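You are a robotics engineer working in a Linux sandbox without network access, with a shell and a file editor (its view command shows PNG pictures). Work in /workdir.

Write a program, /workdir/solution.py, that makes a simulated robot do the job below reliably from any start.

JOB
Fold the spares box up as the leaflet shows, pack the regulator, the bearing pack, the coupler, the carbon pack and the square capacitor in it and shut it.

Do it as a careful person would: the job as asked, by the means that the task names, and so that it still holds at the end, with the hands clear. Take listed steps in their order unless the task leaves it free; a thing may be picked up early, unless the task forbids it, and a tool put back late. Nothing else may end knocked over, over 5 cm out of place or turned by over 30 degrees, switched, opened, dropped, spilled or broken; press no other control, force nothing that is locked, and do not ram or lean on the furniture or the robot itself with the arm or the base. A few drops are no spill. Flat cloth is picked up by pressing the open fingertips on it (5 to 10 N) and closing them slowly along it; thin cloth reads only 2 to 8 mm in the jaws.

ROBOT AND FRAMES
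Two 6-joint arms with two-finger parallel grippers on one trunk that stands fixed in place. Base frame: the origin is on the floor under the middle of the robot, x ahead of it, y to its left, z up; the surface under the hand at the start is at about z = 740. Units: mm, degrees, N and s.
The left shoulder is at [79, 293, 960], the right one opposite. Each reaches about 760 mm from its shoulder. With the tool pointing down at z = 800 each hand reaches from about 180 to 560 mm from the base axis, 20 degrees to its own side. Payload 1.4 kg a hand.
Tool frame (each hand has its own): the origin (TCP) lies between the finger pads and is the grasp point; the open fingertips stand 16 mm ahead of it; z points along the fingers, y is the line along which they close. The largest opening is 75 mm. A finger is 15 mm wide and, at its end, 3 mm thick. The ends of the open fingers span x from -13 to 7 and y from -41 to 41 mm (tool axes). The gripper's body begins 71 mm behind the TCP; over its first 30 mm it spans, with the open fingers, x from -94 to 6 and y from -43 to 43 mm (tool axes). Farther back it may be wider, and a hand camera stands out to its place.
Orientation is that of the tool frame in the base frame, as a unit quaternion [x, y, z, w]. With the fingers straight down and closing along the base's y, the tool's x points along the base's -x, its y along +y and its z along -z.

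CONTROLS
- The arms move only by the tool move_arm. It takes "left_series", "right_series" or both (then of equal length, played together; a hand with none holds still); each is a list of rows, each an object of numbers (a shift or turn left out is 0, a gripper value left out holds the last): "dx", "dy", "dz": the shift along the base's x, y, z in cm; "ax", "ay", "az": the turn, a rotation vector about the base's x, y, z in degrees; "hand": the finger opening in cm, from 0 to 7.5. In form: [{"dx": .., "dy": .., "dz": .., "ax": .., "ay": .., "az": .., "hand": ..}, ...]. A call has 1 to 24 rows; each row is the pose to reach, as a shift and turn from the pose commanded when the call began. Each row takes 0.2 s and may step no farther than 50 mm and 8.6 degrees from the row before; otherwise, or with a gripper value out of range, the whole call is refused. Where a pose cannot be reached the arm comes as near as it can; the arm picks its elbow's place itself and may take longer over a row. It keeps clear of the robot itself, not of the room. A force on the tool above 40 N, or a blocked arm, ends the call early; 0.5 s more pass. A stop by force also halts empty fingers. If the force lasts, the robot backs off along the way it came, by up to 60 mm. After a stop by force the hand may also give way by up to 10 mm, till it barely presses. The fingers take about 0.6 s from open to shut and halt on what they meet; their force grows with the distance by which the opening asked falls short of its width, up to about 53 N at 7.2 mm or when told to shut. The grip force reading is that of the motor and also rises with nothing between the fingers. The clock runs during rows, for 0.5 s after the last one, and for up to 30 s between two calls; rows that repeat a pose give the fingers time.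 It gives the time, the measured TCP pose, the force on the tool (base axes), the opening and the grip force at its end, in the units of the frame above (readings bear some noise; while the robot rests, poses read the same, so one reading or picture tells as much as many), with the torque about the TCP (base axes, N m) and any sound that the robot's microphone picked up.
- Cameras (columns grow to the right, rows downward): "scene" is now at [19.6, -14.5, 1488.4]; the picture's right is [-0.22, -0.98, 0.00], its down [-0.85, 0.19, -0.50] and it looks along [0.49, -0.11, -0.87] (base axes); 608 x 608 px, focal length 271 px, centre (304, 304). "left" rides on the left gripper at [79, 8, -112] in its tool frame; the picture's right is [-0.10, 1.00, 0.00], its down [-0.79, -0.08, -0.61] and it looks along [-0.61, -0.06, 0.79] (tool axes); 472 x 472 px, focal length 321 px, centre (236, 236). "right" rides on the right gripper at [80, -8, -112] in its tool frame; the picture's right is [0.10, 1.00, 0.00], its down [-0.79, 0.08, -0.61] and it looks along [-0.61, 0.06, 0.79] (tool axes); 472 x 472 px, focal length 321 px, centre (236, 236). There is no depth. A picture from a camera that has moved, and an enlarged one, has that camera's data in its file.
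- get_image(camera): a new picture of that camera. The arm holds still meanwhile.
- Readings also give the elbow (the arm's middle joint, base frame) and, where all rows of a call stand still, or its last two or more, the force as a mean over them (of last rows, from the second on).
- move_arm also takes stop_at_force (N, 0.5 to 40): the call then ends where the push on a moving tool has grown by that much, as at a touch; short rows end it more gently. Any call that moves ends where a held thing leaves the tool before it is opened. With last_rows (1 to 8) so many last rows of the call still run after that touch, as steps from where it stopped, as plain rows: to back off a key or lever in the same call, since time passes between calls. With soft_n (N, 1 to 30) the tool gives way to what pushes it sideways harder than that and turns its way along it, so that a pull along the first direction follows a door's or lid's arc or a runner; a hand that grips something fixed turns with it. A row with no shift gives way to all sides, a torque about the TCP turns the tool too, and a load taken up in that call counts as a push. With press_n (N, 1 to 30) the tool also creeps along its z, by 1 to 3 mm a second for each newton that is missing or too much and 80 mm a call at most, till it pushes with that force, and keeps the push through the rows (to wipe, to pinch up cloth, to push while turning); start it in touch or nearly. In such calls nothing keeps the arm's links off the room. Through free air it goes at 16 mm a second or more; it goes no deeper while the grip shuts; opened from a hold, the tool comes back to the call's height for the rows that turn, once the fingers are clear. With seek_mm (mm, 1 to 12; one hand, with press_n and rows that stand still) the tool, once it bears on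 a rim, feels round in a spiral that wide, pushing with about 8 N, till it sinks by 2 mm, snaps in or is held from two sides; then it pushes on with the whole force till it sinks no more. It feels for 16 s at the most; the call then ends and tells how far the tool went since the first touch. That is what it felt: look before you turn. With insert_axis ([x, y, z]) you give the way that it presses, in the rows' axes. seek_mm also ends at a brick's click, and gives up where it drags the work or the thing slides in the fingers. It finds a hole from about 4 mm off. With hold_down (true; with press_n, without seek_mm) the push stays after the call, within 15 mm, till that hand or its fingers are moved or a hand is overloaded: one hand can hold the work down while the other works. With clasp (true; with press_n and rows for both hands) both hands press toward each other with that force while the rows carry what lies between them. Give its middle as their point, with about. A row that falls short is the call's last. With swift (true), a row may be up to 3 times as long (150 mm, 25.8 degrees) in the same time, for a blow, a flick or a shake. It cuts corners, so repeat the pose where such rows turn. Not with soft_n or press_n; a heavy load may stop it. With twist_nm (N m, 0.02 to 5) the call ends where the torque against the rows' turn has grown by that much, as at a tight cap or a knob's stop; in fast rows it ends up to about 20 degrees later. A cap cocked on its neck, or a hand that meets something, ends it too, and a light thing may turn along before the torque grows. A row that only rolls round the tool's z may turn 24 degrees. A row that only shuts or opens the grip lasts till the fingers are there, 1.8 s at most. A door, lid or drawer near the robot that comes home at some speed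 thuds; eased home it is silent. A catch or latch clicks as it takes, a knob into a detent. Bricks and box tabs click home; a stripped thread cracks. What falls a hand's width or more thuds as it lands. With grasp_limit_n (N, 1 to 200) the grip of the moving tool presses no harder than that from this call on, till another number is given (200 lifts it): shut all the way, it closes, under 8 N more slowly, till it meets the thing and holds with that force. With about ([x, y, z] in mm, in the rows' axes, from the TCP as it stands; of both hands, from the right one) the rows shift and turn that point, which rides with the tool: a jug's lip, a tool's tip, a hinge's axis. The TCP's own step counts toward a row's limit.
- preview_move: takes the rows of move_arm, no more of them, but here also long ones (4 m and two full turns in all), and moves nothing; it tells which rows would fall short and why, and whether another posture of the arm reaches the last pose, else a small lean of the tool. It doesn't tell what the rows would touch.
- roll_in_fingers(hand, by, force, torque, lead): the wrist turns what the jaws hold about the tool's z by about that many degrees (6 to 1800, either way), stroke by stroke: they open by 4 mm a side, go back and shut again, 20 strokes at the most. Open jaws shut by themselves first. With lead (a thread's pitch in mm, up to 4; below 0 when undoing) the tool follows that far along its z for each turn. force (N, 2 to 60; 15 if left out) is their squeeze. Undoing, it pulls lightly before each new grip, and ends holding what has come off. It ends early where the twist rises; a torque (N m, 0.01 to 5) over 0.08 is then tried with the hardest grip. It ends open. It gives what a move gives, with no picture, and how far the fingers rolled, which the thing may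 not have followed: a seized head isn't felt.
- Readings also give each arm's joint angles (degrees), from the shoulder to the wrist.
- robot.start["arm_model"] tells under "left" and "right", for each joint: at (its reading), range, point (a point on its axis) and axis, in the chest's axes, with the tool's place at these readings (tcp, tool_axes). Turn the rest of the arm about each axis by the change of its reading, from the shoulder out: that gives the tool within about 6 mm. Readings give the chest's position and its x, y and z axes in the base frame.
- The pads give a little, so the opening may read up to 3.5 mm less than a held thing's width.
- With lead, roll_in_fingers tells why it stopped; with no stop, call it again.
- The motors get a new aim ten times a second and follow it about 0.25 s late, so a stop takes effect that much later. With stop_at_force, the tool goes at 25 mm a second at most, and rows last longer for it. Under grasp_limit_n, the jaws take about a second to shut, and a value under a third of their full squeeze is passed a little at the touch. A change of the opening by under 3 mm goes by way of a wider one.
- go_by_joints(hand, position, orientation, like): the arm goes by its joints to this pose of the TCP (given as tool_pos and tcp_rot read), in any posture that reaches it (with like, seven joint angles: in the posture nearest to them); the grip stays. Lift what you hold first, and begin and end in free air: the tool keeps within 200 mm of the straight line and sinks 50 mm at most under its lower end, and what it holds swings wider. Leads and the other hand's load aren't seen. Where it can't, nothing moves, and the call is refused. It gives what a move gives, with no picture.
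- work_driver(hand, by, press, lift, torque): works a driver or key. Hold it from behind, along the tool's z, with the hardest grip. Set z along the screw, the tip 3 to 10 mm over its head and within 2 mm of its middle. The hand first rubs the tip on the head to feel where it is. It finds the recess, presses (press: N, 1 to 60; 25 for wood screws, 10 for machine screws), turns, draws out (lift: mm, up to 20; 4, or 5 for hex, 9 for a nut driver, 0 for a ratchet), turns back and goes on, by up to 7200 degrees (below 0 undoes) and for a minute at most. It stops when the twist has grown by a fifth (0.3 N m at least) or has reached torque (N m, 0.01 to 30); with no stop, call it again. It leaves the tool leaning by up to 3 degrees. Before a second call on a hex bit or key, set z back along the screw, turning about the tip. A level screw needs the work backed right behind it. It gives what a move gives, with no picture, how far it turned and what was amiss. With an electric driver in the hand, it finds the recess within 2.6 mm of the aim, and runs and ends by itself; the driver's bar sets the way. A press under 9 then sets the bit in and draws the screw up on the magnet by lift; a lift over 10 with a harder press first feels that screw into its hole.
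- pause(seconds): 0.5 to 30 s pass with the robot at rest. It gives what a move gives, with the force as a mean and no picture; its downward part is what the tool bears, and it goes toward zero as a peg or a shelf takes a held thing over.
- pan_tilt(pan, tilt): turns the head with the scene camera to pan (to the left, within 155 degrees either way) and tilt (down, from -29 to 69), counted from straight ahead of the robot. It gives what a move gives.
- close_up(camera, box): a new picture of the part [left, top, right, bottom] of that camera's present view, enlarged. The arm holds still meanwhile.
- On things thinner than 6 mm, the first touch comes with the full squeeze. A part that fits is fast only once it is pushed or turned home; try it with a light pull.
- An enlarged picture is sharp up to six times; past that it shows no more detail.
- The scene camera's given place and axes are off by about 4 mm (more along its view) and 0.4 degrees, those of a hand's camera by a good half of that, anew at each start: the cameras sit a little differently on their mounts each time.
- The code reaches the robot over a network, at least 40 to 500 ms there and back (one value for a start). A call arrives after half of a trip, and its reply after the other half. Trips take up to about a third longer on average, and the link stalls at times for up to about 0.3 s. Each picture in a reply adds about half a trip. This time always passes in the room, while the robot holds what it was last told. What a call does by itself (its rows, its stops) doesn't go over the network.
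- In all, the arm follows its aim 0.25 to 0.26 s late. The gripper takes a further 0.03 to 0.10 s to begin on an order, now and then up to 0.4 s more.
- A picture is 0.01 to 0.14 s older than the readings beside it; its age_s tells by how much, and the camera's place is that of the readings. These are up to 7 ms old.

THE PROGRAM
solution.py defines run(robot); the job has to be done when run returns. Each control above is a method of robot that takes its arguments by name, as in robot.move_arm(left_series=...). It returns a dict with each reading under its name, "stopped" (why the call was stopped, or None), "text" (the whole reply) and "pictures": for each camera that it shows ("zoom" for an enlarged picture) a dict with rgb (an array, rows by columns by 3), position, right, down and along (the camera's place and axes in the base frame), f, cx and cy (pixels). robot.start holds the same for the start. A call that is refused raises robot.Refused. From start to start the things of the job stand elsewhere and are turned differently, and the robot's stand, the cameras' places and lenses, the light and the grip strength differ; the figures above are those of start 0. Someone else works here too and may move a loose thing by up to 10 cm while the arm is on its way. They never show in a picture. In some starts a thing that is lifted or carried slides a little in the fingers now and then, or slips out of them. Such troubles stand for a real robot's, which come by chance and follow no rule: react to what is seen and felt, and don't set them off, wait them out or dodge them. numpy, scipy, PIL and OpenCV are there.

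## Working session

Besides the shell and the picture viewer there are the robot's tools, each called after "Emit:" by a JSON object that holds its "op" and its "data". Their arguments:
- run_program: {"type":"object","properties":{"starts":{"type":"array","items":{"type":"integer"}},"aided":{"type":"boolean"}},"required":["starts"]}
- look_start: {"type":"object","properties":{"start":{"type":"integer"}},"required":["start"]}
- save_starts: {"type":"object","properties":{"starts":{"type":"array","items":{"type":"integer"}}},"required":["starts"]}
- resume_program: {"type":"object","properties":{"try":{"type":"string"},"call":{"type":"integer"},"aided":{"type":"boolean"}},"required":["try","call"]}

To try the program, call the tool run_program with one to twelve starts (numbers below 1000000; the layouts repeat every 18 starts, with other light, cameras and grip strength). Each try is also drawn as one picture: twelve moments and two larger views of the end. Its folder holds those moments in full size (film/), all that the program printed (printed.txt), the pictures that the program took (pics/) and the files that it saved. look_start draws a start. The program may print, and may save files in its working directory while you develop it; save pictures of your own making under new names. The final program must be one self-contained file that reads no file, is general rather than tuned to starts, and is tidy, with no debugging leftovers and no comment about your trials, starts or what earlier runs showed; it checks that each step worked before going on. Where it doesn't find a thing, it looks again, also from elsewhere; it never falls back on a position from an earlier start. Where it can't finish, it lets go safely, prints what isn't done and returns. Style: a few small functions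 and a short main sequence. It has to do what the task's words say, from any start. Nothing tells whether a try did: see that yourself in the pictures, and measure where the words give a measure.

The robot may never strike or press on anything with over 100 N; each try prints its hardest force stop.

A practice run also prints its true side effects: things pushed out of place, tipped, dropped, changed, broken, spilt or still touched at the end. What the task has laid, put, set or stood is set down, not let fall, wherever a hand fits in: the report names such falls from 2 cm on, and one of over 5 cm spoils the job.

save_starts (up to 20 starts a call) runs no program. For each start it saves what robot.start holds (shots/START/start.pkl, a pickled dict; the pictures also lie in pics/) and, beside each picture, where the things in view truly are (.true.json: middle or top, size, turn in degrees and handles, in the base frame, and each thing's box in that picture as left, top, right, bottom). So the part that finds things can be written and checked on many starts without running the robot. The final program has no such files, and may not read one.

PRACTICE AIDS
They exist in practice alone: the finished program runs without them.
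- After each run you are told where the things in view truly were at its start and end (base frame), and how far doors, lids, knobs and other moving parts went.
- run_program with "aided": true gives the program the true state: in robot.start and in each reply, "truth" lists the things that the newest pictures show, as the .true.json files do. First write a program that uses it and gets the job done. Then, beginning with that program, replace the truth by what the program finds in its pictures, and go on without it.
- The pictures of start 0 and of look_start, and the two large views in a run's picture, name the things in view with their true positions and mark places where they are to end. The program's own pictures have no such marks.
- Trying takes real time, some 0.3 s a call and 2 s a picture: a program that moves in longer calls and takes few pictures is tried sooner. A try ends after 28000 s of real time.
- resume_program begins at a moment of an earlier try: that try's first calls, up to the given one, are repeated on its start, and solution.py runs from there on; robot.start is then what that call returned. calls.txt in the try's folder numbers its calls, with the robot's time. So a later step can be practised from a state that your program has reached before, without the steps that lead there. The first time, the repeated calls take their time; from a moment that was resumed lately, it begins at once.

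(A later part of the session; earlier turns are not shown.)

```bash
cd /workdir && cat src/k.py src/box.py src/rig.py
```

```text
from collections import namedtuple
from contextlib import contextmanager
from functools import partial
from itertools import product

import cv2
import numpy as np
from scipy.spatial.distance import cdist
from scipy.spatial.transform import Rotation

HANDS = ("left", "right")
X, Y, Z = np.eye(3)
TABLE = 740.0
BASE = {"left": np.array([60.0, 300, 960]), "right": np.array([60.0, -300, 960])}
SENSE = {"left": np.array([-1, 1, 1, 1, -1, -1]), "right": np.ones(6)}
ZERO = np.array([0, 0, 90, 0, 90, 0])
Q_LOW, Q_HIGH = np.array([-148, -88, -88, -88, -88, -118]), np.array([148, 118, 85, 88, 88, 118])
LINKS = np.array([[20, 0, 0], [0, 0, 264], [245, 0, 60], [74, 0, 0], [0, 0, 0], [182.3, 0, -44]])
AXES = np.array([Z, Y, Y, Y, -Z, X])
FLANGE = np.array([[0, 0, 1], [0, 1, 0], [-1, 0, 0.0]])


def unit(v):
    return v / np.linalg.norm(v, axis=-1, keepdims=True)


def rot(axis, degrees):
    """Rotation matrices about one axis, for one angle or an array of them."""
    k = np.cross(np.eye(3), unit(np.asarray(axis, float)))
    t = np.radians(degrees)[..., None, None]
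    return np.eye(3) + np.sin(t) * k + (1 - np.cos(t)) * (k @ k)


def rotvec(R):
    return Rotation.from_matrix(R).as_rotvec(degrees=True)


def turn(v):
    return Rotation.from_rotvec(v, degrees=True).as_matrix()


def forward(side, q):
    """Fingertip position, tool axes, joint points and joint axes for joint angles (..., 6)."""
    p, R = np.broadcast_to(BASE[side], q.shape[:-1] + (3,)), np.eye(3)
    points, axes = [], []
    for i in range(6):
        R = R @ rot(AXES[i], q[..., i])
        points.append(p)
        axes.append(R @ AXES[i])
        p = p + R @ LINKS[i]
    return p, R @ FLANGE, np.stack(points, -2), np.stack(axes, -2)


def inverse(side, p, R):
    """Joint angles for fingertip poses, and how many degrees they stay inside the limits."""
    R = R @ FLANGE.T
    w = p - R @ LINKS[5] - BASE[side]
    pan = np.degrees(np.arctan2(w[..., 1], w[..., 0]))
    M = rot(Z, -pan) @ R
    pitch = np.arctan2(-M[..., 2, 0], M[..., 0, 0])
    a = np.hypot(w[..., 0], w[..., 1]) - LINKS[0, 0] - LINKS[3, 0] * np.cos(pitch)
    b = w[..., 2] + LINKS[3, 0] * np.sin(pitch)
    upper, fore, span = LINKS[1, 2], np.linalg.norm(LINKS[2]), np.hypot(a, b)
    bend = np.arccos(np.clip((span**2 - upper**2 - fore**2) / (2 * upper * fore), -1, 1))
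    shoulder = np.arctan2(a, b) - np.arctan2(fore * np.sin(bend), upper + fore * np.cos(bend))
    elbow = bend - np.arctan2(LINKS[2, 0], LINKS[2, 2])
    q = np.degrees(np.stack([np.radians(pan), shoulder, elbow, pitch - shoulder - elbow,
                             -np.arcsin(np.clip(M[..., 1, 0], -1, 1)), np.arctan2(-M[..., 1, 2], M[..., 1, 1])], -1))
    return q, np.minimum(np.minimum(q - Q_LOW, Q_HIGH - q).min(-1), (upper + fore - span - 5) / 2)


def span(x0, x1, y0, y1):
    return [(x0, y0), (x1, y0), (x1, y1), (x0, y1)]


def both_halves(half):
    return half + [(-x, y) for x, y in half[::-1]]


# The flat blank, x to its right side and y to the lid: panel, parent, way out of the parent, crease, outline.
CARD = 3.0
PANELS = {
    "floor": (None, Y, 0, span(-91.5, 91.5, -81.5, 81.5)),
    "front wall": ("floor", -Y, 81.5, span(-92.5, 92.5, -129.6, -81.5)),
    "wall top": ("front wall", -Y, 129.6, span(-89.3, 89.3, -136.2, -129.6)),
    "inner wall": ("wall top", -Y, 136.2,
                   both_halves([(32, -183), (35, -186), (66, -186), (69, -183), (86, -183), (89, -136.2)])),
    "back wall": ("floor", Y, 81.5, span(-92.5, 92.5, 81.5, 129.6)),
    "lid": ("back wall", Y, 129.6, span(-86.5, 86.5, 129.6, 282.6)),
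    "tuck flap": ("lid", Y, 282.6, both_halves([(83, 282.6), (71, 324)])),
}
for _hand, _x in (("right", 1), ("left", -1)):
    for _name, _parent, _out, _crease, _outline in (
            ("side", "floor", X * _x, 91.5, span(91.5, 139.8, -78.2, 78.2)),
            ("front ear", _hand + " side", -Y, 78.2,
             [(95.3, -138.7), (128.5, -138.7), (138, -118), (138, -78.2), (95, -78.2)]),
            ("back ear", _hand + " side", Y, 78.2, [(95, 78.2), (138, 78.2), (138, 114), (128, 134), (95, 134)]),
            ("lid wing", "lid", X * _x, 86.5, [(86.5, 136), (95, 138), (102.5, 143), (110, 150.5), (119, 163.5),
                                               (127.4, 180), (127.4, 261.5), (86.5, 278)])):
        PANELS[f"{_hand} {_name}"] = (_parent, _out, _crease, [(x * _x, y) for x, y in _outline[::_x]])
NAMES = list(PANELS)
SLOTS = [span(32, 68.5, -78.2, -73), span(-68.5, -32, -78.2, -73)]

# The estimated state: box place and turn, crease angles, each arm's joint errors, the scene camera's error.
PLACE = [0, 1, 2]
ANGLE = {name: 2 + i for i, name in enumerate(NAMES) if i}
ERROR = {name: list(range(17 + 6 * i, 23 + 6 * i)) for i, name in enumerate(HANDS + ("scene",))}


def panel_frames(state):
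    """For each panel the turn and shift that take its flat coordinates into the room."""
    frames = {"floor": (rot(Z, state[2]), np.array([state[0], state[1], TABLE + CARD / 2]))}
    for name in NAMES[1:]:
        parent, out, crease, _ = PANELS[name]
        R, t = frames[parent]
        fold = rot(np.cross(out, Z), state[ANGLE[name]])
        frames[name] = R @ fold, t + R @ (out - fold @ out) * crease
    return frames


def outline_points(outline, step):
    """Points along a polygon and their outward normals."""
    corners = np.c_[np.array(outline, float), np.zeros(len(outline))]
    for a, b in zip(corners, np.roll(corners, -1, 0)):
        n = int(np.linalg.norm(b - a) / step)
        for k in range(n):
            yield a + (b - a) * (k + 0.5) / n, unit(np.cross(b - a, Z))


def draw_blank():
    """A map of the flat blank at 2 cells a mm that holds each panel's number, and -1 beside the card."""
    cells = np.full((1400, 1400), -1, np.int32)
    for i, outline in [(i, PANELS[name][3]) for i, name in enumerate(NAMES)] + [(-1, slot) for slot in SLOTS]:
        cv2.fillPoly(cells, [np.round(np.array(outline) * 2 + 700).astype(np.int32)], i)
    return cells


BLANK = draw_blank()


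def panel_at(flat):
    cell = np.clip(np.round(flat[..., :2] * 2 + 700), 0, 1399).astype(int)
    return BLANK[cell[..., 1], cell[..., 0]]


RIM = [(i, p, n) for i, name in enumerate(NAMES) for p, n in outline_points(PANELS[name][3], 4.5)]
RIM += [(0, p, -n) for slot in SLOTS for p, n in outline_points(slot, 4.5)]
RIM_PANEL, RIM_POINT, RIM_NORMAL = map(np.array, zip(*RIM))
RIM_CUT = panel_at(RIM_POINT + 1.2 * RIM_NORMAL) < 0


def on_panels(state, panel, flat):
    R, t = map(np.array, zip(*panel_frames(state).values()))
    return np.einsum("nij,nj->ni", R[panel], flat) + t[panel]


def card_hits(state, eye, points):
    """For each panel, the share of the way from the eye to each point at which the sight line meets it."""
    hits = []
    for i, (R, t) in enumerate(panel_frames(state).values()):
        start, way = (eye - t) @ R, (points - eye) @ R
        share = -start[2] / (way[:, 2] + 1e-9)
        hits.append(np.where((share > 0) & (panel_at(start + way * share[:, None]) == i), share, np.inf))
    return np.array(hits)


Step = namedtuple("Step", "tip axes width force", defaults=(np.zeros(3),))
STIFFNESS = np.radians([80, 80, 80, 10, 10, 10]) * 1000
FRICTION = np.array([[-0.42, -1.15, -1.4, -1.05, -1.05, -0.9], [0.42, 1.15, 0.78, 1.35, 1.05, 0.9]])


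class Trouble(Exception):
    """A step did not work."""


def joint_load(side, q, force):
    """How far the soft joints must be aimed past their place to push with this force at the fingertips."""
    tip, _, points, axes = forward(side, q)
    levers = np.cross(axes, tip - points)
    load = levers @ force / STIFFNESS
    return load * min(1, 105 / (np.linalg.norm(np.radians(load) @ levers) + 1e-9))


def friction_scale(q):
    reach = np.hypot(*(forward("left", q)[2][4] - BASE["left"])[:2])
    return np.array([1, np.interp(reach, [330, 500], [1, 1.6]), 1, 1, 1, 1])


class Arm:
    """What one arm reads and what it was last told."""

    def __init__(self, side, reply):
        self.side, self.friction, self.way = side, FRICTION.copy(), np.zeros(6)
        self.read(reply)
        self.width = self.jaws = self.opening
        self.relax()

    def read(self, reply):
        self.axes = Rotation.from_quat(reply[self.side + "_tcp_rot"]).as_matrix()
        self.tcp = np.array(reply[self.side + "_tool_pos"])
        self.q = self.expected = inverse(self.side, self.tcp + 16 * self.axes[:, 2], self.axes)[0]
        self.opening, self.grip = reply[self.side + "_width"], reply[self.side + "_gripper_force"]
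        self.force = np.array(reply[self.side + "_ft_force"])

    def relax(self):
        self.goal, self.load, self.told, self.aim = self.q, np.zeros(6), self.q, (self.tcp, self.axes)

    def drag(self):
        """How far the joints trail their aims, for the way that each has last turned."""
        return (self.friction.sum(0) + self.way * np.ptp(self.friction, axis=0) * friction_scale(self.expected)) / 2

    def learn_friction(self):
        self.friction += 0.25 * np.clip(self.goal - self.q, -0.6, 0.6) * [self.way == -1, self.way == 1]

    def aims(self, goal, load, width, count):
        """Joint aims and openings on the way to a goal, each set ahead by the friction and the load."""
        for share in np.arange(1, count + 1) / count:
            q = self.goal + (goal - self.goal) * share
            self.way, self.expected = np.clip(self.way + (q - self.expected) / 0.15, -1, 1), q
            told = q + self.drag() + self.load + (load - self.load) * share
            told = np.clip(told, Q_LOW + 0.5, Q_HIGH - 0.5)
            for between in np.linspace(self.told, told, rows_between(self.side, self.told, told, 44, 8) + 1)[1:]:
                yield between, self.width + (width - self.width) * share
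            self.told = told
        self.goal, self.load, self.width = goal, load, width

    def rows(self, aims):
        """Rows for move_arm."""
        rows, (start, start_axes) = [], self.aim
        for q, width in aims:
            tip, axes = forward(self.side, q)[:2]
            self.aim = tip - 16 * axes[:, 2], axes
            self.jaws = np.clip(width, 0, 75) if abs(width - self.jaws) > 3.1 or width >= 75 else self.jaws
            values = *(self.aim[0] - start) / 10, *rotvec(axes @ start_axes.T), self.jaws / 10
            rows.append(dict(zip(("dx", "dy", "dz", "ax", "ay", "az", "hand"), map(float, values))))
        return rows


def rows_between(side, a, b, mm, degrees):
    tip, axes = forward(side, np.array([a, b]))[:2]
    angle = max(np.linalg.norm(rotvec(axes[1] @ axes[0].T)), np.abs(a - b).max())
    return int(max(np.linalg.norm(tip[1] - tip[0]) / mm, angle / degrees)) + 1


class Rig:
    """The robot, and what is known of it and of the box."""

    def __init__(self, robot):
        self.robot = robot
        self.arms = {side: Arm(side, robot.start) for side in HANDS}
        self.state = np.zeros(35)
        self.spread = np.diag(np.r_[10, 10, 3, np.full(14, 0.1), np.tile([1, 1, 1, 1.5, 1.5, 1.5], 2),
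                                    4, 4, 6, 0.4, 0.4, 0.4] ** 2)

    def doubt(self, index, by):
        self.spread[index, index] += np.square(by)

    def joints(self, side):
        return self.arms[side].q + self.state[ERROR[side]]

    def tool(self, side):
        return Step(*forward(side, self.joints(side))[:2], self.arms[side].opening)

    def read(self, reply):
        for arm in self.arms.values():
            arm.read(reply)

    def move(self, side, steps, pace=30, grip=200, rest=0):
        """Take a hand through the steps at so many mm a row."""
        arm, aims = self.arms[side], []
        for step in steps:
            q = inverse(side, step.tip, step.axes)[0]
            goal, load = q - self.state[ERROR[side]], joint_load(side, q, step.force)
            count = rows_between(side, arm.goal + arm.load / 3, goal + load / 3, pace, min(7, pace / 2))
            aims += arm.aims(goal, load, step.width, count)
        aims += aims[-1:] * rest
        for i in range(0, len(aims), 24):
            reply = self.robot.move_arm(**{side + "_series": arm.rows(aims[i:i + 24])}, grasp_limit_n=grip)
            self.read(reply)
            if reply["stopped"] and "left the tool" in reply["text"]:
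                for each in self.arms.values():
                    each.relax()
                print("LEFT TOOL")
                return False
            if reply["stopped"] or "out of reach" in reply["text"]:
                raise Trouble(f"the {side} arm was stopped: {reply['stopped'] or reply['text'].split('as the arm can')[1][:100]}")
        return True

    def guide(self, side, step, within=np.eye(3), most=9, tries=3, near=1.5, pace=10, grip=200):
        """Bring the fingertips to a step against a load, along the directions given, by pushing harder or less."""
        for _ in range(tries):
            self.move(side, [step], pace, grip)
            q = self.joints(side)
            tip, _, points, axes = forward(side, q)
            levers = np.cross(axes, tip - points) @ np.transpose(within)
            miss = within @ (step.tip - tip)
            push = within @ step.force
            wanted = push + np.linalg.solve(levers.T @ (levers / np.degrees(STIFFNESS)[:, None]), miss)
            wanted *= min(1, most / (np.linalg.norm(wanted) + 1e-9))
            step = step._replace(force=step.force + (wanted - push) @ within)
            if np.linalg.norm(miss) < near:
                break
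        return step.force
```

```bash
cd /workdir && cat src/plan.py src/fold.py
```

```text
def other(side):
    return HANDS[side == "left"]


def to_block(points, low, high):
    return np.linalg.norm(points - np.clip(points, low, high), axis=-1)


def freedom(rig, side, q, width, avoid=None, beside=None):
    """The least room, in mm, that an arm has at these joint angles: to the robot, the room and what it must avoid."""
    centres, radii = balls(side, q, width)
    room = np.minimum(to_block(centres[..., :-4, :], (-70, -410, 880), (156, 410, 893)) - 22 - radii[:-4],
                      rig.room.distance(centres[..., :-4, :]) - radii[:-4]).min(-1)
    room = np.minimum(room, 3 * (centres[..., 4:, 2] - TABLE - radii[4:] + 5).min(-1))
    for spots, size in filter(None, (avoid, beside)):
        gaps = cdist(centres.reshape(-1, 3), spots) - size
        room = np.minimum(room, (gaps.min(1).reshape(centres.shape[:-1]) - radii).min(-1))
    return room


def card_spots(state, but=()):
    """The rims of the raised panels, as things to keep clear of."""
    spots = on_panels(state, RIM_PANEL[::3], RIM_POINT[::3])
    keep = (spots[:, 2] > TABLE + 8) & ~np.isin(RIM_PANEL[::3], [NAMES.index(name) for name in but])
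    return (spots[keep], -6) if keep.any() else None


def postures(side, steps):
    """Joint angles, their slack and the openings along a path, or along many paths at once."""
    tips, axes = (np.stack(np.broadcast_arrays(*(step[i] for step in steps)), -2 - i) for i in (0, 1))
    return *inverse(side, tips, axes), np.array([step.width for step in steps], float)


def ease(rig, side, steps, avoid=None, beside=None):
    """How easily an arm takes a path, from 0 (just so) to 20 (with room to spare)."""
    q, slack, widths = postures(side, steps)
    return np.minimum(np.minimum(2 * (slack - 2), freedom(rig, side, q, widths, avoid, beside)).min(-1), 20)


def swept(side, steps):
    q, _, widths = postures(side, steps)
    centres, radii = balls(side, q, widths)
    return centres.reshape(-1, 3), np.tile(radii, len(steps))


Plan = namedtuple("Plan", "score side how")
DISLIKE = dict(along=0.03, skew=0.4, lean=0.15, sway=0.15, first=0.02, last=0.04, x=0.03, y=0.03)


def plans(rig, maker, choices, touches=(), sides=HANDS, beside=None, state=None):
    """The easiest ways, best first, to take a path: by which hand and with which of the choices."""
    state = rig.state if state is None else state
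    table = np.array(list(product(*choices.values())), float)
    cost = np.abs(table) @ [DISLIKE.get(name, 0) for name in choices]
    found = []
    for side in sides:
        steps = sum(maker(state, side, **dict(zip(choices, table.T))), [])
        scores = ease(rig, side, steps[::2], card_spots(state, touches), beside) - cost
        found += [Plan(scores[i], side, dict(zip(choices, table[i]))) for i in np.argsort(-scores)[:5]]
    return sorted(found, key=lambda plan: -plan.score)


def standing(rig, side):
    return balls(side, rig.joints(side), rig.arms[side].opening)


def raised(step, by):
    return step._replace(tip=step.tip + by * Z, force=np.zeros(3))


def travel(rig, side, goal):
    """Take a hand through free air to a pose, by the lowest way that is clear."""
    start, end = rig.joints(side), inverse(side, goal.tip, goal.axes)[0]
    ways, shares = [], np.r_[1:12, 11.6, 11.9, 12][:, None] / 12
    for lift, swing in product((0, 6, 12, 20, 30, 42), (0, 15, 35)):
        detour = np.array([swing * np.sign(BASE[side][1]), -lift, -lift / 4, lift / 2, 0, 0])
        q = start + (end - start) * (1 - np.cos(np.pi * shares)) / 2 + detour * np.sin(np.pi * shares)
        q = np.clip(q, Q_LOW + 2, Q_HIGH - 2)
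        room = freedom(rig, side, q, np.full(len(q), goal.width), card_spots(rig.state), standing(rig, other(side)))
        ways.append((np.sum(np.minimum(room - 25, 0) ** 2) + lift + swing, q))
    q = min(ways, key=lambda way: way[0])[1]
    rig.move(side, [Step(*forward(side, row)[:2], goal.width) for row in q], pace=40)
    rig.arms[side].learn_friction()


def park(rig, side):
    q = np.array([8 * np.sign(BASE[side][1]) - 15, -25, 15, 55, 0, 0])
    travel(rig, side, Step(*forward(side, q)[:2], rig.arms[side].width))


def approach(rig, maker, plan):
    """Go to the head of a planned path, look from there, and give the path for what is seen."""
    travel(rig, plan.side, maker(rig.state, plan.side, **plan.how)[0][0])
    look(rig, plan.side)
    return maker(rig.state, plan.side, **plan.how)


def stance(state, name, along, flip, skew):
    """For a hand at a panel's crease, its jaws closing across it, a maker of steps.

    A step puts a fingertip (1 the outer, -1 the inner, 0 between them) so far out from the crease and so far up.
    """
    parent, out, crease, outline = PANELS[name]
    R, t = panel_frames(state)[parent]
    axis = np.cross(out, Z)
    middle = out * crease + axis * (np.array(outline) @ axis[:2])[np.array(outline) @ out[:2] > crease + depth_of(name) - 1].mean()
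    origin = t + (middle + np.multiply.outer(along, axis) + np.multiply.outer(np.abs(skew), Z / 10)) @ R.T
    upright = rot(out, skew) @ rot(Z, flip) @ np.c_[-axis, out, -Z]
    plane = R @ np.c_[out, Z]

    def step(place, lean, width, finger=0, force=(0, 0), gap=None):
        place = place - polar(finger * (width if gap is None else gap) / 2, -lean)
        return Step(origin + place @ plane.T, R @ rot(axis, -lean) @ upright, width, plane @ force)
    return step


def polar(radius, degrees):
    return radius * rot(Z, degrees)[..., :2, 0]


def depth_of(name):
    _, out, crease, outline = PANELS[name]
    return max(np.array(outline) @ out[:2]) - crease


def squeeze_shapes(depth, pin, bite, angles, most_lean):
    """Fold angle, lean and opening at which jaws pinned beside the crease hold the flap, as far as they can."""
    for angle in angles:
        face = polar(CARD / 2, angle - 90) + (pin, -CARD / 2)
        edge, tip = polar(depth, angle) + face, polar(depth - bite, angle) + face
        lean = heading(edge) - np.degrees(np.arcsin(min(1, bite / np.hypot(*edge))))
        lean = heading(tip) if angle - heading(tip) > 90 else lean
        if lean > most_lean or edge @ polar(1, lean) < 5:
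            return
        yield angle, -lean, max(edge @ polar(1, lean), tip @ polar(1, lean))


def heading(v):
    return np.degrees(np.arctan2(v[..., 1], v[..., 0]))


STANCES = dict(along=(-50, -25, 0, 25, 50), flip=(0, 180), skew=(0, 6, -6, 13, -13, 20, -20))
PEELS = dict(STANCES, skew=(21, -21, 27, -27))
PRESS = (0, -25)


def let_go(at, foot, lean):
    return [at(foot, lean / 2, 75, -1, (0, -8)), at((foot[0], 6), -8, 75, -1), at((foot[0], 65), -4, 75, -1)]


def shifted(steps, shift):
    return [step._replace(tip=step.tip + shift) for step in steps]


def touch_down(rig, side, land):
    """Land, once more where the jaws have missed their aim, and tell how far beside it they stand."""
    lead = np.zeros(3)
    for _ in range(4):
        rig.move(side, shifted(land[-2:], lead), 7)
        miss = (rig.tool(side).tip - land[-1].tip) * (1, 1, 0)
        lead -= 0.8 * miss
        print(f"miss {miss @ land[-1].axes[:, 1]:.1f}", end=" ")
        if abs(miss @ land[-1].axes[:, 1]) < 1.8:
            break
    return miss


def peel_path(state, side, name, depth, width=64, **how):
    """Clamp a flat flap between a pad's corner at its edge and a fingertip that pins the card, and tip it up."""
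    at, foot = stance(state, name, **how), (depth + 3 - width, CARD / 2)
    return ([at((depth + 5, up), 6, 75, 1) for up in (55, 9, -CARD / 2)],
            [at(foot, lean, width - less, -1, PRESS, width) for lean, less in ((-3, 7), (-9, 14), (-15, 14), (-21, 14), (-27, 18), (-33, 18))],
            let_go(at, foot, -36))


def peel(rig, name, depth, plan, lean=2.5):
    side, arm, path = plan.side, rig.arms[plan.side], partial(peel_path, name=name, depth=depth)
    shift = touch_down(rig, side, approach(rig, path, plan)[0])
    edge = partial(stance(rig.state, name, **plan.how), (depth + 5, -CARD / 2), finger=1, force=PRESS)
    while arm.grip < 9 and arm.opening > depth + 6:
        rig.move(side, shifted([edge(lean, arm.width), edge(lean, arm.width - 3.2)], shift), 8, rest=1)
        print(f"{lean:.1f}:{arm.opening:.0f}/{arm.grip:.0f}", end=" ")
        lean -= np.interp(arm.grip, (1, 3, 7), (1, 0.6, 0.4))
    _, roll, leave = path(rig.state, side, width=arm.opening, **plan.how)
    for step in roll:
        rig.move(side, shifted([step], shift), 5, grip=GRIP)
        tell(rig, f'g{arm.grip}', side)
    rig.move(side, shifted(leave, shift), 20)
GRIP=11


def roll_over(at, foot, depth, pin, bite, angles):
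    shapes = list(squeeze_shapes(depth, pin, bite, np.linspace(*angles, 100), 40))
    shapes = [shapes[i] for i in np.linspace(0, len(shapes) - 1, 11).astype(int)]
    return shapes[0], [at(foot, lean, width - np.interp(angle + lean, (40, 70), (8, 2.5)), -1, PRESS, width)
                       for angle, lean, width in shapes], let_go(at, foot, shapes[-1][1])


def squeeze_path(state, side, name, depth, angle, peak, **how):
    """Pin the card beside the crease with one fingertip and roll the flap over toward it with the other."""
    at, edge = stance(lying(state), name, **how), polar(depth, angle)
    pin = min(75 - 6 - edge[0], depth + 8, 34 if name == "wall top" else 99)
    bite = min(edge[1], depth - 0.6 * pin)
    foot, lean = (-pin, CARD / 2), 2 if bite == edge[1] else -4
    (_, start, gap), roll, leave = roll_over(at, foot, depth, pin, bite, (angle, peak))
    start = min(lean, start + 2)
    land = [at((-pin, up), lean, 75, -1) for up in (max(55, height_of(state, name) + 20), 12, CARD / 2)]
    catch = [at(foot, lean, 75, -1, PRESS), at(foot, start, 75, -1, PRESS), at(foot, start, gap - 6, -1, PRESS, gap)]
    return land, catch + roll, leave


def lying(state):
    return with_angles(state, {"front wall": 0, "back wall": 0, "lid": 0})


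def height_of(state, name):
    return on_panels(state, RIM_PANEL, RIM_POINT)[RIM_PANEL == NAMES.index(name), 2].max() - TABLE


def snap_path(state, side, name, depth, peak, **how):
    """Catch a straight flap by its edge while the panel that bears it stands off the table, and press that down."""
    parent, out, crease, outline = PANELS[name]
    at, (R, t), (S, s) = stance(lying(state), name, **how), panel_frames(state)[parent], panel_frames(state)["floor"]
    slope = heading((out @ R.T @ S) @ np.c_[out, Z])
    lean = np.clip(33 - slope, -15, 20)
    pin = min(26, (polar(75, lean)[0] - 6) / polar(1, slope)[0] - depth)
    middle = np.r_[np.mean(outline, 0), 0] * (1 - np.abs(out)) + out * crease
    x, z = ((R @ (middle - out * pin + Z * CARD / 2) + t - s) @ S - middle) @ np.c_[out, Z] * (1, 0.8)
    bite = min(polar(depth + pin, slope + lean)[1], depth - 0.6 * pin)
    (_, _, gap), roll, leave = roll_over(at, (x, CARD / 2), depth, pin, bite, (np.degrees(np.arcsin(bite / depth)), peak))
    land = [at((x, up), lean, 75, -1) for up in (height_of(state, name) + 55, z + 10, z)]
    catch = [at((x, z), lean, gap - 3, -1), at((x, z / 2), lean / 2, gap - 6, -1, (0, -4)),
             at((x, CARD / 2), 0, gap - 8, -1, (0, -14), gap)]
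    return land, catch + roll, leave
```

```bash
cd /workdir && cat src/push.py src/swing.py
```

```text
DOWN = np.diag([-1.0, 1, -1])
SHUT_FINGERS = np.array([(x, y * (2.5 + up / 7), -up) for up in np.arange(0, 50, 4.0)
                         for x in (6, -6 - 0.9 * up) for y in (1, -1)])


def leaning(side, point, lean, sway=0):
    """The turn that makes hanging fingers at a point lean away from the shoulder and sway across that."""
    way = heading(point - BASE[side])
    return rot(Z, way) @ rot(Y, -lean) @ rot(X, sway) @ rot(Z, -way)


def with_angles(state, angles):
    state = state.copy()
    state[[ANGLE[name] for name in angles]] = list(angles.values())
    return state


def hold_path(state, side, x, y, roll, lean, sway):
    """Shut fingers come down on the floor of the box."""
    R, t = panel_frames(state)["floor"]
    spot = t + np.stack([x, y, x * 0 + CARD / 2], -1) @ R.T
    hold = Step(spot, leaning(side, spot, lean, sway) @ rot(Z, heading(spot - BASE[side]) + roll) @ DOWN, 0)
    return [raised(hold, 75), raised(hold, 10), hold],


HOLDS = dict(x=(-50, 0, 50), y=(-110, -50, 0, 55, 150), roll=(-80, 0, 80), lean=(0, 15, 30, 42), sway=(-20, 0, 20))


def plan_with_hold(rig, maker, choices, touches, state=None):
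    """The easiest plan for one hand that leaves the other room to hold the box down."""
    state = rig.state if state is None else state
    pairs = []
    for work in plans(rig, maker, choices, touches, state=state)[:6]:
        beside = swept(work.side, sum(maker(state, work.side, **work.how), [])[::2])
        pairs.append((work, plans(rig, hold_path, HOLDS, (), [other(work.side)], beside, state)[0]))
        if pairs[-1][1].score > min(8, work.score):
            break
    return max(pairs, key=lambda pair: min(plan.score for plan in pair))


@contextmanager
def held_down(rig, hold):
    above, near, down = hold_path(rig.state, hold.side, **hold.how)[0]
    park(rig, other(hold.side))
    travel(rig, hold.side, above)
    rig.move(hold.side, [near, down._replace(force=-3 * Z)], 12)
    rig.move(hold.side, [down._replace(tip=rig.tool(hold.side).tip, force=-18 * Z)], 12)
    yield
    rig.move(hold.side, [down, above], 15)


def ear_path(state, side, name, peak, first, last, lean, sway):
    """Shut fingers come down behind an ear and push it round its crease, low down and tips first."""
    _, out, crease, outline = PANELS[name]
    path = []
    for angle in np.linspace(state[ANGLE[name]] - 22, peak, 9):
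        R, t = panel_frames(with_angles(state, {name: angle}))[name]
        spot, push = t + R @ (out * (crease + 44) + (103 * np.sign(outline[0][0]), 0, -CARD / 2)), R[:, 2]
        axes = leaning(side, spot, lean, sway) @ rot(Z, heading(-push) + first + (last - first) * max(0, angle) / peak) @ DOWN
        ahead = np.degrees(np.arcsin(axes[..., :2, 2] @ push[:2]))
        axes = rot(np.cross(push, Z), np.maximum(0, np.interp(angle, (35, 90), (14, -25)) - ahead)) @ axes
        corners = SHUT_FINGERS @ np.swapaxes(axes, -1, -2)
        leading = np.where(corners[..., 2] < 34, corners @ R @ (Z - 0.5 * out), -99).argmax(-1)
        lead = np.einsum("...ij,...j->...i", axes, SHUT_FINGERS[leading])
        force = push * np.interp(angle - state[ANGLE[name]], (0, 15), (0, 1.2))
        path.append(Step((spot - lead) * (1, 1, 0) + (TABLE + 13) * Z, axes, 0, force))
    return [raised(path[0], 60)], path, [raised(step, 0) for step in path[:2:-2]] + [raised(path[3], 60)]


EAR_PUSHES = dict(first=(-80, -30, 30, 80), last=(-110, -55, 0, 55, 110), lean=(-28, -14, 0, 12, 24), sway=(-22, 0, 22))


def fold_ear(rig, name, peak=128):
    path = partial(ear_path, name=name, peak=peak)
    work, hold = plan_with_hold(rig, path, EAR_PUSHES, (name, PANELS[name][0]))
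    show(work, hold)
    with held_down(rig, hold):
        _, push, leave = approach(rig, path, work)
        rig.move(work.side, push, 10, rest=5)
        tell(rig, name, work.side)
        rig.move(work.side, leave, 20)


def pinch_path(state, side, name, moves, **how):
    """Pinch a standing wall, carry it through some moves (each a turn and a shift), and let go at the last."""
    at, out = stance(state, name, **how), polar(40, state[ANGLE[name]])[0]
    down = [at((out, 80), 0, 45), at((out, 18), 0, 45), at((out / 2, 18), 0, 22), at((0, 18), 0, 0)]

    def carried(step, R, t):
        return step._replace(tip=step.tip @ R.T + t, axes=R @ step.axes)
    up = [at((0, 18), 0, 0), at((2, 18), 0, 40), at((2, 80), 0, 40)]
    return down, [carried(down[-1], *move) for move in moves], [carried(step, *moves[-1]) for step in up]


def tipping(state, name, angle):
    """The move of the tray that folds a crease to this angle while its flap stays on the table."""
    (R, t), (S, s) = (panel_frames(with_angles(state, {name: a}))[name] for a in (0, angle))
    return R @ S.T, t - R @ S.T @ s


PINCHES = dict(along=(-55, -25, 0, 25, 55), flip=(0, 180), skew=(0, 10, -10, 20, -20, 30, -30))


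def sliding(state, place):
    """The moves that take the box step by step to another place."""
    R, t = panel_frames(state)["floor"]
    frames = [panel_frames(between)["floor"] for between in np.linspace(state, np.r_[place, state[3:]], 7)]
    return [(S @ R.T, s - S @ R.T @ t + up * Z) for (S, s), up in zip(frames + frames[-1:], [6] * 7 + [0])]


def slide(rig, name, place):
    path = partial(pinch_path, name=name, moves=sliding(rig.state, place))
    plan = plans(rig, path, PINCHES, [name])[0]
    show(plan)
    park(rig, other(plan.side))
    for steps in approach(rig, path, plan):
        rig.move(plan.side, steps, 12, grip=30, rest=2)
    rig.state[PLACE] = place
    rig.doubt(PLACE, [6, 6, 3])


def plan_bow(rig, name, peak, state):
    """The easiest way to take the tray by a side and tip it onto a flat flap."""
    moves = [tipping(state, name, peak * share) for share in np.sin(np.linspace(0, np.pi, 9))]
    far = on_panels(state, RIM_PANEL, RIM_POINT)[RIM_POINT @ PANELS[name][1] < -150][::3]
    card = far @ moves[4][0].T + moves[4][1], -15 if name == "front wall" else -50
    found = []
    for wall in ("left side", "right side"):
        path = partial(pinch_path, name=wall, moves=moves)
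        for plan in plans(rig, path, PINCHES, NAMES, state=state):
            room = ease(rig, plan.side, path(state, plan.side, **plan.how)[1][4:5], card)
            found.append((plan._replace(score=min(plan.score, room)), path))
    return max(found, key=lambda way: way[0].score)


def bow(rig, name, peak):
    plan, path = plan_bow(rig, name, peak, rig.state)
    show(plan)
    park(rig, other(plan.side))
    down, tip, up = approach(rig, path, plan)
    rig.move(plan.side, down, 12, rest=3)
    rig.move(plan.side, [step._replace(force=-4 * Z) for step in tip[:5]], 10, rest=25)
    tell(rig, 'tipped', plan.side); cheat_tell(rig)
    rig.move(plan.side, tip[5:] + up, 14)


def raise_path(state, side, lean, **how):
    """A leaning finger goes under the front wall and raises it."""
    at, top = partial(stance(state, "front wall", **how), finger=1), state[ANGLE["wall top"]] + state[ANGLE["inner wall"]]
    rise = []
    for angle in np.linspace(state[ANGLE["front wall"]], 88, 6):
        up, corner = max(6, polar(50, angle)[1] - 12), polar(50, angle)
        ends = [corner * up / corner[1], corner, corner + polar(54, angle + top)]
        rise.append((max(x - (z - up) * np.tan(np.radians(LEAN)) for x, z in ends) + 2, up))
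    clear = max(50, (polar(50, state[ANGLE["front wall"]]) + polar(54, state[ANGLE["front wall"]] + top))[0]) + 12
    return ([at((clear, 80), LEAN, 75)], [at(place, LEAN, 75) for place in [(clear, 9)] + rise],
            [at(place, LEAN, 75) for place in ((45, 35), (85, 60), (90, 100))])


def roll_path(state, side, lean, **how):
    """One finger raises the front wall, the other turns the inner wall down behind it, and the jaws press it home."""
    at, (above, rise, _) = partial(stance(state, "front wall", **how), finger=1), raise_path(state, side, lean, **how)
    rise += [at((3, 38), LEAN, 52), at((3, 38), 15, 46)]
    over = [at((3, 30), 14, 45), at((3, 22), 13, 42)]
    home = [at((2, 17), 11, 36), at((2, 15), 8, 28), at((2, 14), 4, 19), at((2, 14), 0, 0, gap=10)]
    return above, rise, over, home, [at((12, 14), 0, 30), at((12, 90), 0, 30)]


LEAN = 26
ROLLS = dict(along=(-10, 10), flip=(0, 180), skew=(0, 12, -12, 24, -24), lean=(26,))


def raise_front(rig):
    work, hold = plan_with_hold(rig, raise_path, ROLLS, NAMES)
    show(work, hold)
    with held_down(rig, hold):
        _, rise, leave = approach(rig, raise_path, work)
        rig.move(work.side, rise, 10)
        tell(rig, 'rise', work.side)
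        rig.guide(work.side, rise[-1], most=7, near=3)
        tell(rig, 'rise', work.side)
        rig.move(work.side, leave, 15)


def roll_front(rig):
    work, hold = plan_with_hold(rig, roll_path, ROLLS, NAMES)
    show(work, hold)
    with held_down(rig, hold):
        _, rise, over, home, leave = approach(rig, roll_path, work)
        for part in (rise[:4], rise[4:7], rise[7:8], rise[8:]):
            rig.move(work.side, part, 10)
            tell(rig, 'rise', work.side)
        force = -6 * Z
        for step in over:
            force = rig.guide(work.side, step._replace(force=force), Z[None], most=14, near=3)
            tell(rig, f'{np.linalg.norm(force):.0f}N', work.side)
        for step in home:
            force = force * 0.6
            rig.move(work.side, [step._replace(force=force)], 5, rest=2)
            tell(rig, f'home g{rig.arms[work.side].grip}', work.side)
        cheat_tell(rig)
        rig.move(work.side, leave, 15)
```

```bash
cd /workdir && cat src/dev.py src/e0.py src/e.py
```

```text
# ---- development only
import pickle, json, copy
np.set_printoptions(precision=1, suppress=True, linewidth=200)
class Spy:
    def __init__(s, robot, n=0): s.r=robot; s.n=n; s.start=robot.start; s.Refused=robot.Refused; s.T={}; s.log=open('log.jsonl','w'); s.marks=open('marks.pkl','wb'); s.note(robot.start)
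    def note(s, r):
        s.fresh={t['name']:t for t in r.get('truth',[])}; s.T.update(s.fresh); s.last=r
    def __getattr__(s, name):
        def f(**k):
            s.n+=1; r=getattr(s.r,name)(**k)
            if name!='preview_move':
                s.note(r); [print('  SOUND',s.n,k,v) for k,v in r.items() if 'sound' in k or 'hear' in k]; d={a:v for a,v in r.items() if a!='pictures'}; d.update(n=s.n,call=name)
                if 'rig' in s.__dict__: d['arms']={h:{a:getattr(x,a) for a in('goal','load','told','way','friction')} for h,x in s.rig.arms.items()}; d['state']=s.rig.state
                s.log.write(json.dumps(d,default=lambda a:a.tolist())+'\n'); s.log.flush()
            return r
        return f
def short(n): return ''.join(w[0] for w in n.split())
def true_state(rig):
    T=rig.robot.fresh; s=rig.state.copy()
    if 'spares box' in T: b=T['spares box']; s[:3]=*b['centre'][:2],s[2]+(b['yaw']-s[2]+180)%360-180
    for n,i in ANGLE.items():
        if 'spares box '+n in T: s[i]=T['spares box '+n]['now']
    return s
def cheat(rig):
    scene_view(rig,on_panels(true_state(rig),RIM_PANEL,RIM_POINT)); rig.state=true_state(rig)
    rig.spread[:17]=0; rig.spread[:,:17]=0; rig.doubt(list(range(17)),[.5,.5,.4]+[.2 if 'spares box '+n in rig.robot.fresh else 3 for n in NAMES[1:]])
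SEEN={}
def tell(rig,tag='',side=None):
    T=rig.robot.fresh; b=T.get('spares box',{}); x=''
    if side: a=rig.arms[side]; B=rot(Z,-rig.state[2]); I=lambda v:np.round(v).astype(int); x=f"w{a.opening:.0f} F{I(-B@a.force)} at{I(B@(rig.tool(side).tip-[*rig.state[:2],TABLE]))} dp{I(B@(forward(side,a.q)[0]-forward(side,a.goal)[0]))}"
    print(f"[{rig.robot.n}] {tag} {x} box {[int(v) for v in b.get('centre',[])[:2]+[b.get('yaw',0)]]}{' tilt%d'%b['tilt'] if b.get('tilt') else ''} "+' '.join(f"{short(n[11:])}={t['now']:.0f}" for n,t in sorted(T.items()) if abs(t.get('now',0)-SEEN.get(n,0))>.9)); SEEN.update({n:t['now'] for n,t in T.items() if abs(t.get('now',0)-SEEN.get(n,0))>.9})
def mark(rig):
    d={k:v for k,v in rig.__dict__.items() if k not in('robot','arms','overview','room')}
    pickle.dump((rig.robot.n,d,{h:a.__dict__ for h,a in rig.arms.items()},rig.overview.__dict__),rig.robot.marks); rig.robot.marks.flush()
def begin(robot,saved=None):
    rig=Rig.__new__(Rig)
    if saved:
        import glob
        f=open(glob.glob('/workdir/runs/%s*/marks.pkl'%saved[0])[0],'rb'); M={}
        try:
            while 1: m=pickle.load(f); M[m[0]]=m[1:]
        except EOFError: pass
        d,arms,ov=M[saved[1]]; rig.__dict__.update(d); rig.robot=Spy(robot,saved[1]); rig.arms={}
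        for h in arms: rig.arms[h]=Arm.__new__(Arm); rig.arms[h].__dict__.update(arms[h]); rig.arms[h].friction=FRICTION.copy() if rig.arms[h].friction.ndim==1 else rig.arms[h].friction; rig.arms[h].grip=0
        rig.overview=View.__new__(View); rig.overview.__dict__.update(ov)
    else:
        rig.__init__(Spy(robot)); rig.overview=View(rig,'scene',robot.start['pictures']['scene'])
    rig.robot.rig=rig
    return rig
_move=Rig.move
def _m(s,*a,**k):
    mark(s); r=_move(s,*a,**k); mark(s); return r
Rig.move=_m
class Room:
    def __init__(s,wall,a,b): r=2**-.5; s.U=np.array([r,r,0]); s.V=np.array([r,-r,0]); s.wall=wall; s.a=a[0]*s.V+a[1]*s.U+TABLE*Z; s.e=unit(b[0]*s.V+b[1]*s.U+TABLE*Z-s.a); s.up=unit(np.cross(s.e,Z)*.5+Z*.87); s.R=np.c_[s.e,s.up,np.cross(s.e,s.up)]
    def distance(s,p): return np.minimum(s.wall-p@s.U,to_block((p-s.a)@s.R,(0,0,0),(420,300,0)))
def show(*ps): print(' | '.join(f"{p.side} {p.score:.0f} "+' '.join(f'{k}={v:.0f}' for k,v in p.how.items() if isinstance(v,float)) for p in ps))
def cheat_tell(rig): scene_view(rig,on_panels(true_state(rig),RIM_PANEL,RIM_POINT)); tell(rig,'   ')

def fold(rig,name,goal,sides=HANDS,wait=10,D=None,along=STANCES['along'],n=6):
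    D=D or depth_of(name); ang=lambda:rig.state[ANGLE[name]]+(rig.state[ANGLE['inner wall']] if name=='wall top' else 0)
    family=[m for m in NAMES if name in (m,PANELS[m][0],PANELS.get(PANELS[m][0],[0])[0])]+[PANELS[name][0]]
    for k in range(n):
        if ang()>goal-5: break
        flat=ang()<=3.5 and 'side' in name
        path=partial(peel_path,name=name,depth=D) if flat else partial(squeeze_path,name=name,depth=D,angle=max(0,ang()),peak=min(175,(goal+14)/.7))
        if ang()<15 and 'side' not in name: path=partial(snap_path,name=name,depth=D,peak=min(175,(goal+14)/.7))
        p=plans(rig,path,dict(PEELS if ang()<15 and 'side' in name else STANCES,along=along),family,sides)[0]; show(p); h=p.side
        park(rig,other(h))
        if flat: peel(rig,name,D,p)
        else:
            land,roll,leave=approach(rig,path,p); shift=touch_down(rig,h,land)
            for part in ([roll[:1],roll[1:3],roll[3:7],roll[7:]] if ang()<15 else [roll]):
                rig.move(h,shifted(part,shift),8,grip=15 if ang()<20 else 25); tell(rig,f'cmdw {part[-1].width:.0f} g{rig.arms[h].grip:.0f}',h)
            if ang()>20 or 'side' not in name: rig.robot.pause(seconds=wait)
            rig.move(h,shifted(leave,shift),20)
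        cheat(rig); tell(rig,'    ')
def run(robot):
    rig=begin(robot,('042',160)); rig.room=Room(625,(615,-35),(690,380))
    try:
        cheat(rig); tell(rig)
        raise_front(rig); cheat(rig); tell(rig)
        fold(rig,'wall top',88,D=53.4,along=(0,),n=3)
        roll_front(rig); cheat(rig); tell(rig)
    except Trouble as e: print(e)
```

```bash
cd /workdir && cat src/see.py && cat tools/u.py tools/v.py tools/l.py tools/off.py && ls runs | tail -5
```

```text
class View:
    """One picture with its camera, whose place is corrected by the estimated errors."""

    def __init__(self, rig, camera, picture):
        self.camera, self.rgb, self.f = camera, np.asarray(picture["rgb"]), picture["f"]
        self.centre = np.array([picture["cx"], picture["cy"]]) - 0.5
        self.eye = np.array(picture["position"], float)
        self.axes = np.array([picture["right"], picture["down"], picture["along"]]).T
        self.q = {side: rig.arms[side].q for side in HANDS}
        self.balls = {side: balls(side, rig.joints(side), rig.arms[side].opening) for side in HANDS}
        if camera in HANDS:
            tip, axes = forward(camera, self.q[camera])[:2]
            self.eye, self.axes = (self.eye - tip) @ axes, axes.T @ self.axes
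        smooth = cv2.GaussianBlur(self.rgb.astype(np.float32), (0, 0), 0.8)
        self.light = smooth.sum(2) + 20
        self.brown = (smooth[..., 0] - smooth[..., 2]) / self.light

    def pose(self, state):
        error = state[ERROR[self.camera]]
        if self.camera == "scene":
            return self.eye + error[:3], turn(error[3:]) @ self.axes
        tip, axes = forward(self.camera, self.q[self.camera] + error)[:2]
        return tip + axes @ self.eye, axes @ self.axes

    def project(self, state, points):
        eye, axes = self.pose(state)
        local = (points - eye) @ axes
        return self.centre + self.f * local[..., :2] / np.maximum(local[..., 2:], 1)

    def hidden(self, state):
        """The pixels that the robot itself may cover."""
        mask = np.zeros(self.light.shape, np.uint8)
        eye, axes = self.pose(state)
        for side, (centres, radii) in self.balls.items():
            for centre, radius in zip(centres, radii):
                if side != self.camera and (centre - eye) @ axes[:, 2] > radius + 15:
                    ring = self.project(state, centre + (radius + 8) * SPHERE)
                    cv2.fillConvexPoly(mask, cv2.convexHull(ring.astype(np.int32)), 1)
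        if self.camera == "scene":
            plate = np.c_[span(-70, 162, -415, 415), np.full(4, 893)]
            cv2.fillConvexPoly(mask, self.project(state, plate).astype(np.int32), 1)
        else:
            dark = cv2.morphologyEx((self.light < 190).astype(np.uint8), cv2.MORPH_OPEN, np.ones((7, 7)))
            mask |= cv2.dilate(dark, np.ones((9, 9)))
        return mask


SPHERE = unit(np.array([p for p in np.ndindex(4, 4, 4)]) - 1.5)
FINGER_BALLS = np.array([[0, 2, -7, 7], [-8, 4, -28, 14], [-22, 8, -58, 24], [-65, 8, -72, 20]])
HAND_BALLS = np.array([[-14, 24, -102, 26], [-14, -24, -102, 26], [-74, 24, -102, 26], [-74, -24, -102, 26],
                       [-44, 0, -140, 34], [80, 0, -128, 24], [40, 0, -130, 14]])


def balls(side, q, width):
    """Centres and radii of balls that cover an arm, fingers first."""
    tip, R, points, axes = forward(side, q)
    centres = [tip + R @ (x, y * s, z) + R[..., 1] * np.asarray(width)[..., None] * s / 2
               for x, y, z, _ in FINGER_BALLS for s in (1, -1)]
    centres += [tip + R @ ball[:3] for ball in HAND_BALLS]
    shoulder, elbow, wrist, hub = (points[..., i, :] for i in range(1, 5))
    centres += [hub, hub - 60 * axes[..., 4, :], wrist + 25 * axes[..., 3, :], wrist - 25 * axes[..., 3, :]]
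    centres += [wrist + (elbow - wrist) * t for t in (0.2, 0.4, 0.6, 0.8, 1)]
    centres += [elbow + (shoulder - elbow) * t for t in (0.25, 0.5, 0.75, 1)]
    radii = np.r_[FINGER_BALLS[:, 3].repeat(2), HAND_BALLS[:, 3], 36, 38, 38, 38, 42, 45, 50, 60, 65, 50, 50, 50, 55]
    return np.stack(centres, -2), radii


def sample(image, pixels, outside):
    pixels = pixels.astype(np.float32)
    return cv2.remap(image, pixels[..., 0], pixels[..., 1], cv2.INTER_LINEAR, borderValue=outside)


def visible_rim(view, state):
    """The rim points in sight, each on the face that forms the outline, with its normal in the picture."""
    eye = view.pose(state)[0]
    at = lambda shift: on_panels(state, RIM_PANEL, RIM_POINT + shift)
    middle = at(0)
    sight = unit(middle - eye)
    outward = unit(np.cross(at(np.cross(Z, RIM_NORMAL)) - middle, sight))
    outward *= np.sign(((at(RIM_NORMAL) - middle) * outward).sum(1))[:, None]
    up = ((at(Z) - middle) * outward).sum(1)[:, None]
    ahead = ((at(RIM_NORMAL) - middle) * outward).sum(1)[:, None]
    shift = CARD / 2 * np.where(RIM_CUT[:, None], np.sign(up) * Z, up * Z + ahead * RIM_NORMAL)
    point = at(shift)
    pixels = view.project(state, point)
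    normal = unit(view.project(state, point + outward) - pixels + 1e-9)
    first = np.minimum(*[card_hits(state, eye, point + outward * mm).min(0) for mm in (0.7, 3.5)])
    return RIM_POINT + shift, pixels, normal, first


def match_rim(view, state, hidden, reach):
    """Pairs of a point on the card's outline and the edge found for it within so many pixels."""
    flat, pixels, normal, behind = visible_rim(view, state)
    along = np.arange(-reach - 1, reach + 1.1, 0.5)
    line = pixels[:, None] + along[:, None] * normal[:, None]
    brown = np.where(sample(hidden, line, 1) > 0, np.nan, sample(view.brown, line, np.nan))
    drop = np.nan_to_num(brown[:, :-4] - brown[:, 4:])
    found = (drop.max(1) > 0.03) & np.isinf(behind) & ~np.isnan(brown[:, len(along) // 2])
    edge = pixels + along[drop.argmax(1) + 2, None] * normal
    return RIM_PANEL[found], flat[found], edge[found], normal[found]


def fit(rig, views):
    """Update the state so that the card's outline lies on the edges in the pictures."""
    prior, weight = rig.state.copy(), np.linalg.inv(rig.spread)
    state, masks = prior.copy(), [view.hidden(prior) for view in views]
    for reach in (30, 22, 15, 10, 7, 5, 3, 3):
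        matches = [match_rim(view, state, mask, reach) for view, mask in zip(views, masks)]
        miss = lambda s: np.concatenate([((view.project(s, on_panels(s, panel, flat)) - edge) * normal).sum(1)
                                         for view, (panel, flat, edge, normal) in zip(views, matches)])
        base = miss(state)
        slope = np.array([(miss(state + 0.01 * e) - base) / 0.01 for e in np.eye(len(state))]).T
        change = np.zeros(len(state))
        for scale in np.geomspace(reach, max(0.7, reach / 8), 6):
            trust = slope.T / (1 + ((base + slope @ change) / scale) ** 2) / max(3, reach) ** 2
            change = np.linalg.solve(trust @ slope + weight, weight @ (prior - state) - trust @ base)
        state += change
    rig.state, rig.spread = state, np.linalg.inv(trust @ slope + weight)
    return np.sum(np.abs(base + slope @ change) < 1.5)


def scene_view(rig, points):
    """An enlarged picture from the head that holds these points."""
    pixels = rig.overview.project(rig.state, points)
    size = len(rig.overview.rgb)
    side = int(np.clip(np.ptp(pixels, axis=0).max() + 24, size / 6, size))
    left, top = np.clip((pixels.min(0) + pixels.max(0) - side) / 2, 0, size - side).astype(int).tolist()
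    reply = rig.robot.close_up(camera="scene", box=[left, top, left + side, top + side])
    return View(rig, "scene", reply["pictures"]["zoom"])


def look(rig, *cameras):
    views = []
    for camera in cameras:
        if camera == "scene":
            views.append(scene_view(rig, on_panels(rig.state, RIM_PANEL, RIM_POINT)))
        else:
            rig.doubt(ERROR[camera], [0.2, 0.2, 0.2, 0.35, 0.35, 0.35])
            views.append(View(rig, camera, rig.robot.get_image(camera=camera)["pictures"][camera]))
    return fit(rig, views)
import numpy as np, json, cv2, glob
from PIL import Image
np.set_printoptions(precision=1,suppress=True,linewidth=180)
def load(f):
    f=f[:-4] if f.endswith('.png') else f
    p={k:(np.array(v) if isinstance(v,list) else v) for k,v in json.load(open(f+'.json')).items()}
    p['rgb']=np.array(Image.open(f+'.png').convert('RGB')); return p
def proj(p,X):
    d=np.asarray(X,float)-p['position']; z=d@p['along']
    return np.stack([p['cx']+p['f']*(d@p['right'])/z,p['cy']+p['f']*(d@p['down'])/z],-1)
def ray(p,u,v): return p['along']+p['right']*(u-p['cx'])/p['f']+p['down']*(v-p['cy'])/p['f']
def onz(p,u,v,z):
    r=ray(p,u,v); return p['position']+r*(z-p['position'][2])/r[2]
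def rect(p,o,ex,ey,xr,yr,s):
    xs=np.arange(xr[0],xr[1],1/s); ys=np.arange(yr[1],yr[0],-1/s)
    X=np.asarray(o,float)+xs[None,:,None]*np.asarray(ex)+ys[:,None,None]*np.asarray(ey)
    uv=(proj(p,X)-0.5).astype(np.float32)
    uv[(X-p['position'])@p['along']<=0]=-1
    return cv2.remap(p['rgb'],uv[...,0],uv[...,1],cv2.INTER_CUBIC)
def grid(im,xr,yr,s,st):
    for x in range(int(np.ceil(xr[0]/st))*st,xr[1],st):
        u=int((x-xr[0])*s); cv2.line(im,(u,0),(u,10),(255,255,0)); cv2.putText(im,str(x),(u-10,22),0,0.35,(255,255,0))
        for y in range(int(np.ceil(yr[0]/st))*st,yr[1],st): cv2.circle(im,(u,int((yr[1]-y)*s)),1,(255,255,255),-1)
    for y in range(int(np.ceil(yr[0]/st))*st,yr[1],st):
        v=int((yr[1]-y)*s); cv2.line(im,(0,v),(10,v),(255,255,0)); cv2.putText(im,str(y),(12,v+4),0,0.35,(255,255,0))
    return im
def save(im,n='a'): Image.fromarray(im).save(f'/workdir/view/{n}.png')
def mont(ims,cols,size=None,n='a',labels=None):
    ims=[np.array(Image.open(i).convert('RGB')) if isinstance(i,str) else i for i in ims]
    if size: ims=[cv2.resize(i,(size,int(size*i.shape[0]/i.shape[1])),interpolation=cv2.INTER_AREA) for i in ims]
    h=max(i.shape[0] for i in ims); w=max(i.shape[1] for i in ims)
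    W=np.zeros((h*((len(ims)+cols-1)//cols),w*cols,3),np.uint8)
    for k,i in enumerate(ims):
        W[h*(k//cols):h*(k//cols)+i.shape[0],w*(k%cols):w*(k%cols)+i.shape[1]]=i
        if labels: cv2.putText(W,str(labels[k]),(w*(k%cols)+4,h*(k//cols)+16),0,0.5,(255,255,0),1)
    save(W,n)
import sys; sys.path.insert(0,'/workdir/tools')
from u import *
import os
# usage: v.py run pattern cols size [first] [last]
a=sys.argv[1:]; run=sorted(glob.glob(f'/workdir/runs/{a[0]}*'))[-1] if a[0]!='-' else sorted(glob.glob('/workdir/runs/*'))[-1]
fs=[f for f in sorted(glob.glob(f'{run}/pics/*.png')) if any(k in os.path.basename(f) for k in a[1].split(',')) and '000_' not in f]
fs=fs[int(a[4]) if len(a)>4 else 0:int(a[5]) if len(a)>5 else None]
mont(fs,int(a[2]),int(a[3]),labels=[os.path.basename(f)[:-4] for f in fs])
import sys,json,glob,numpy as np
a=sys.argv[1:]; run=glob.glob(f'/workdir/runs/{a[0]}*')[0]
for l in open(run+'/log.jsonl'):
    d=json.loads(l)
    if int(a[1])<=d['n']<=int(a[2]):
        print(d['n'],d['call'],d.get('clock'),*[[int(v) for v in d[h+k]] for h in a[3:] for k in('_tool_pos','_ft_force') if h+k in d],' '.join(''.join(w[0] for w in t['name'][11:].split())+f"={t['now']:.1f}" for t in sorted(d.get('truth',[]),key=lambda t:t['name']) if abs(t.get('now',0))>1.5))
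# offline rig from a mark:  from off import *; rig=load('027',141)
import runpy,glob,pickle,time
exec(open('/workdir/solution.py').read())
def load(run,n):
    class R: start={'truth':[]}; Refused=Exception
    import os; os.chdir('/tmp'); rig=begin(R,(run,n)); rig.room=Room(625,(615,-35),(690,380)); return rig
039_start12
040_start12
041_start12
042_start12
043_start12
```

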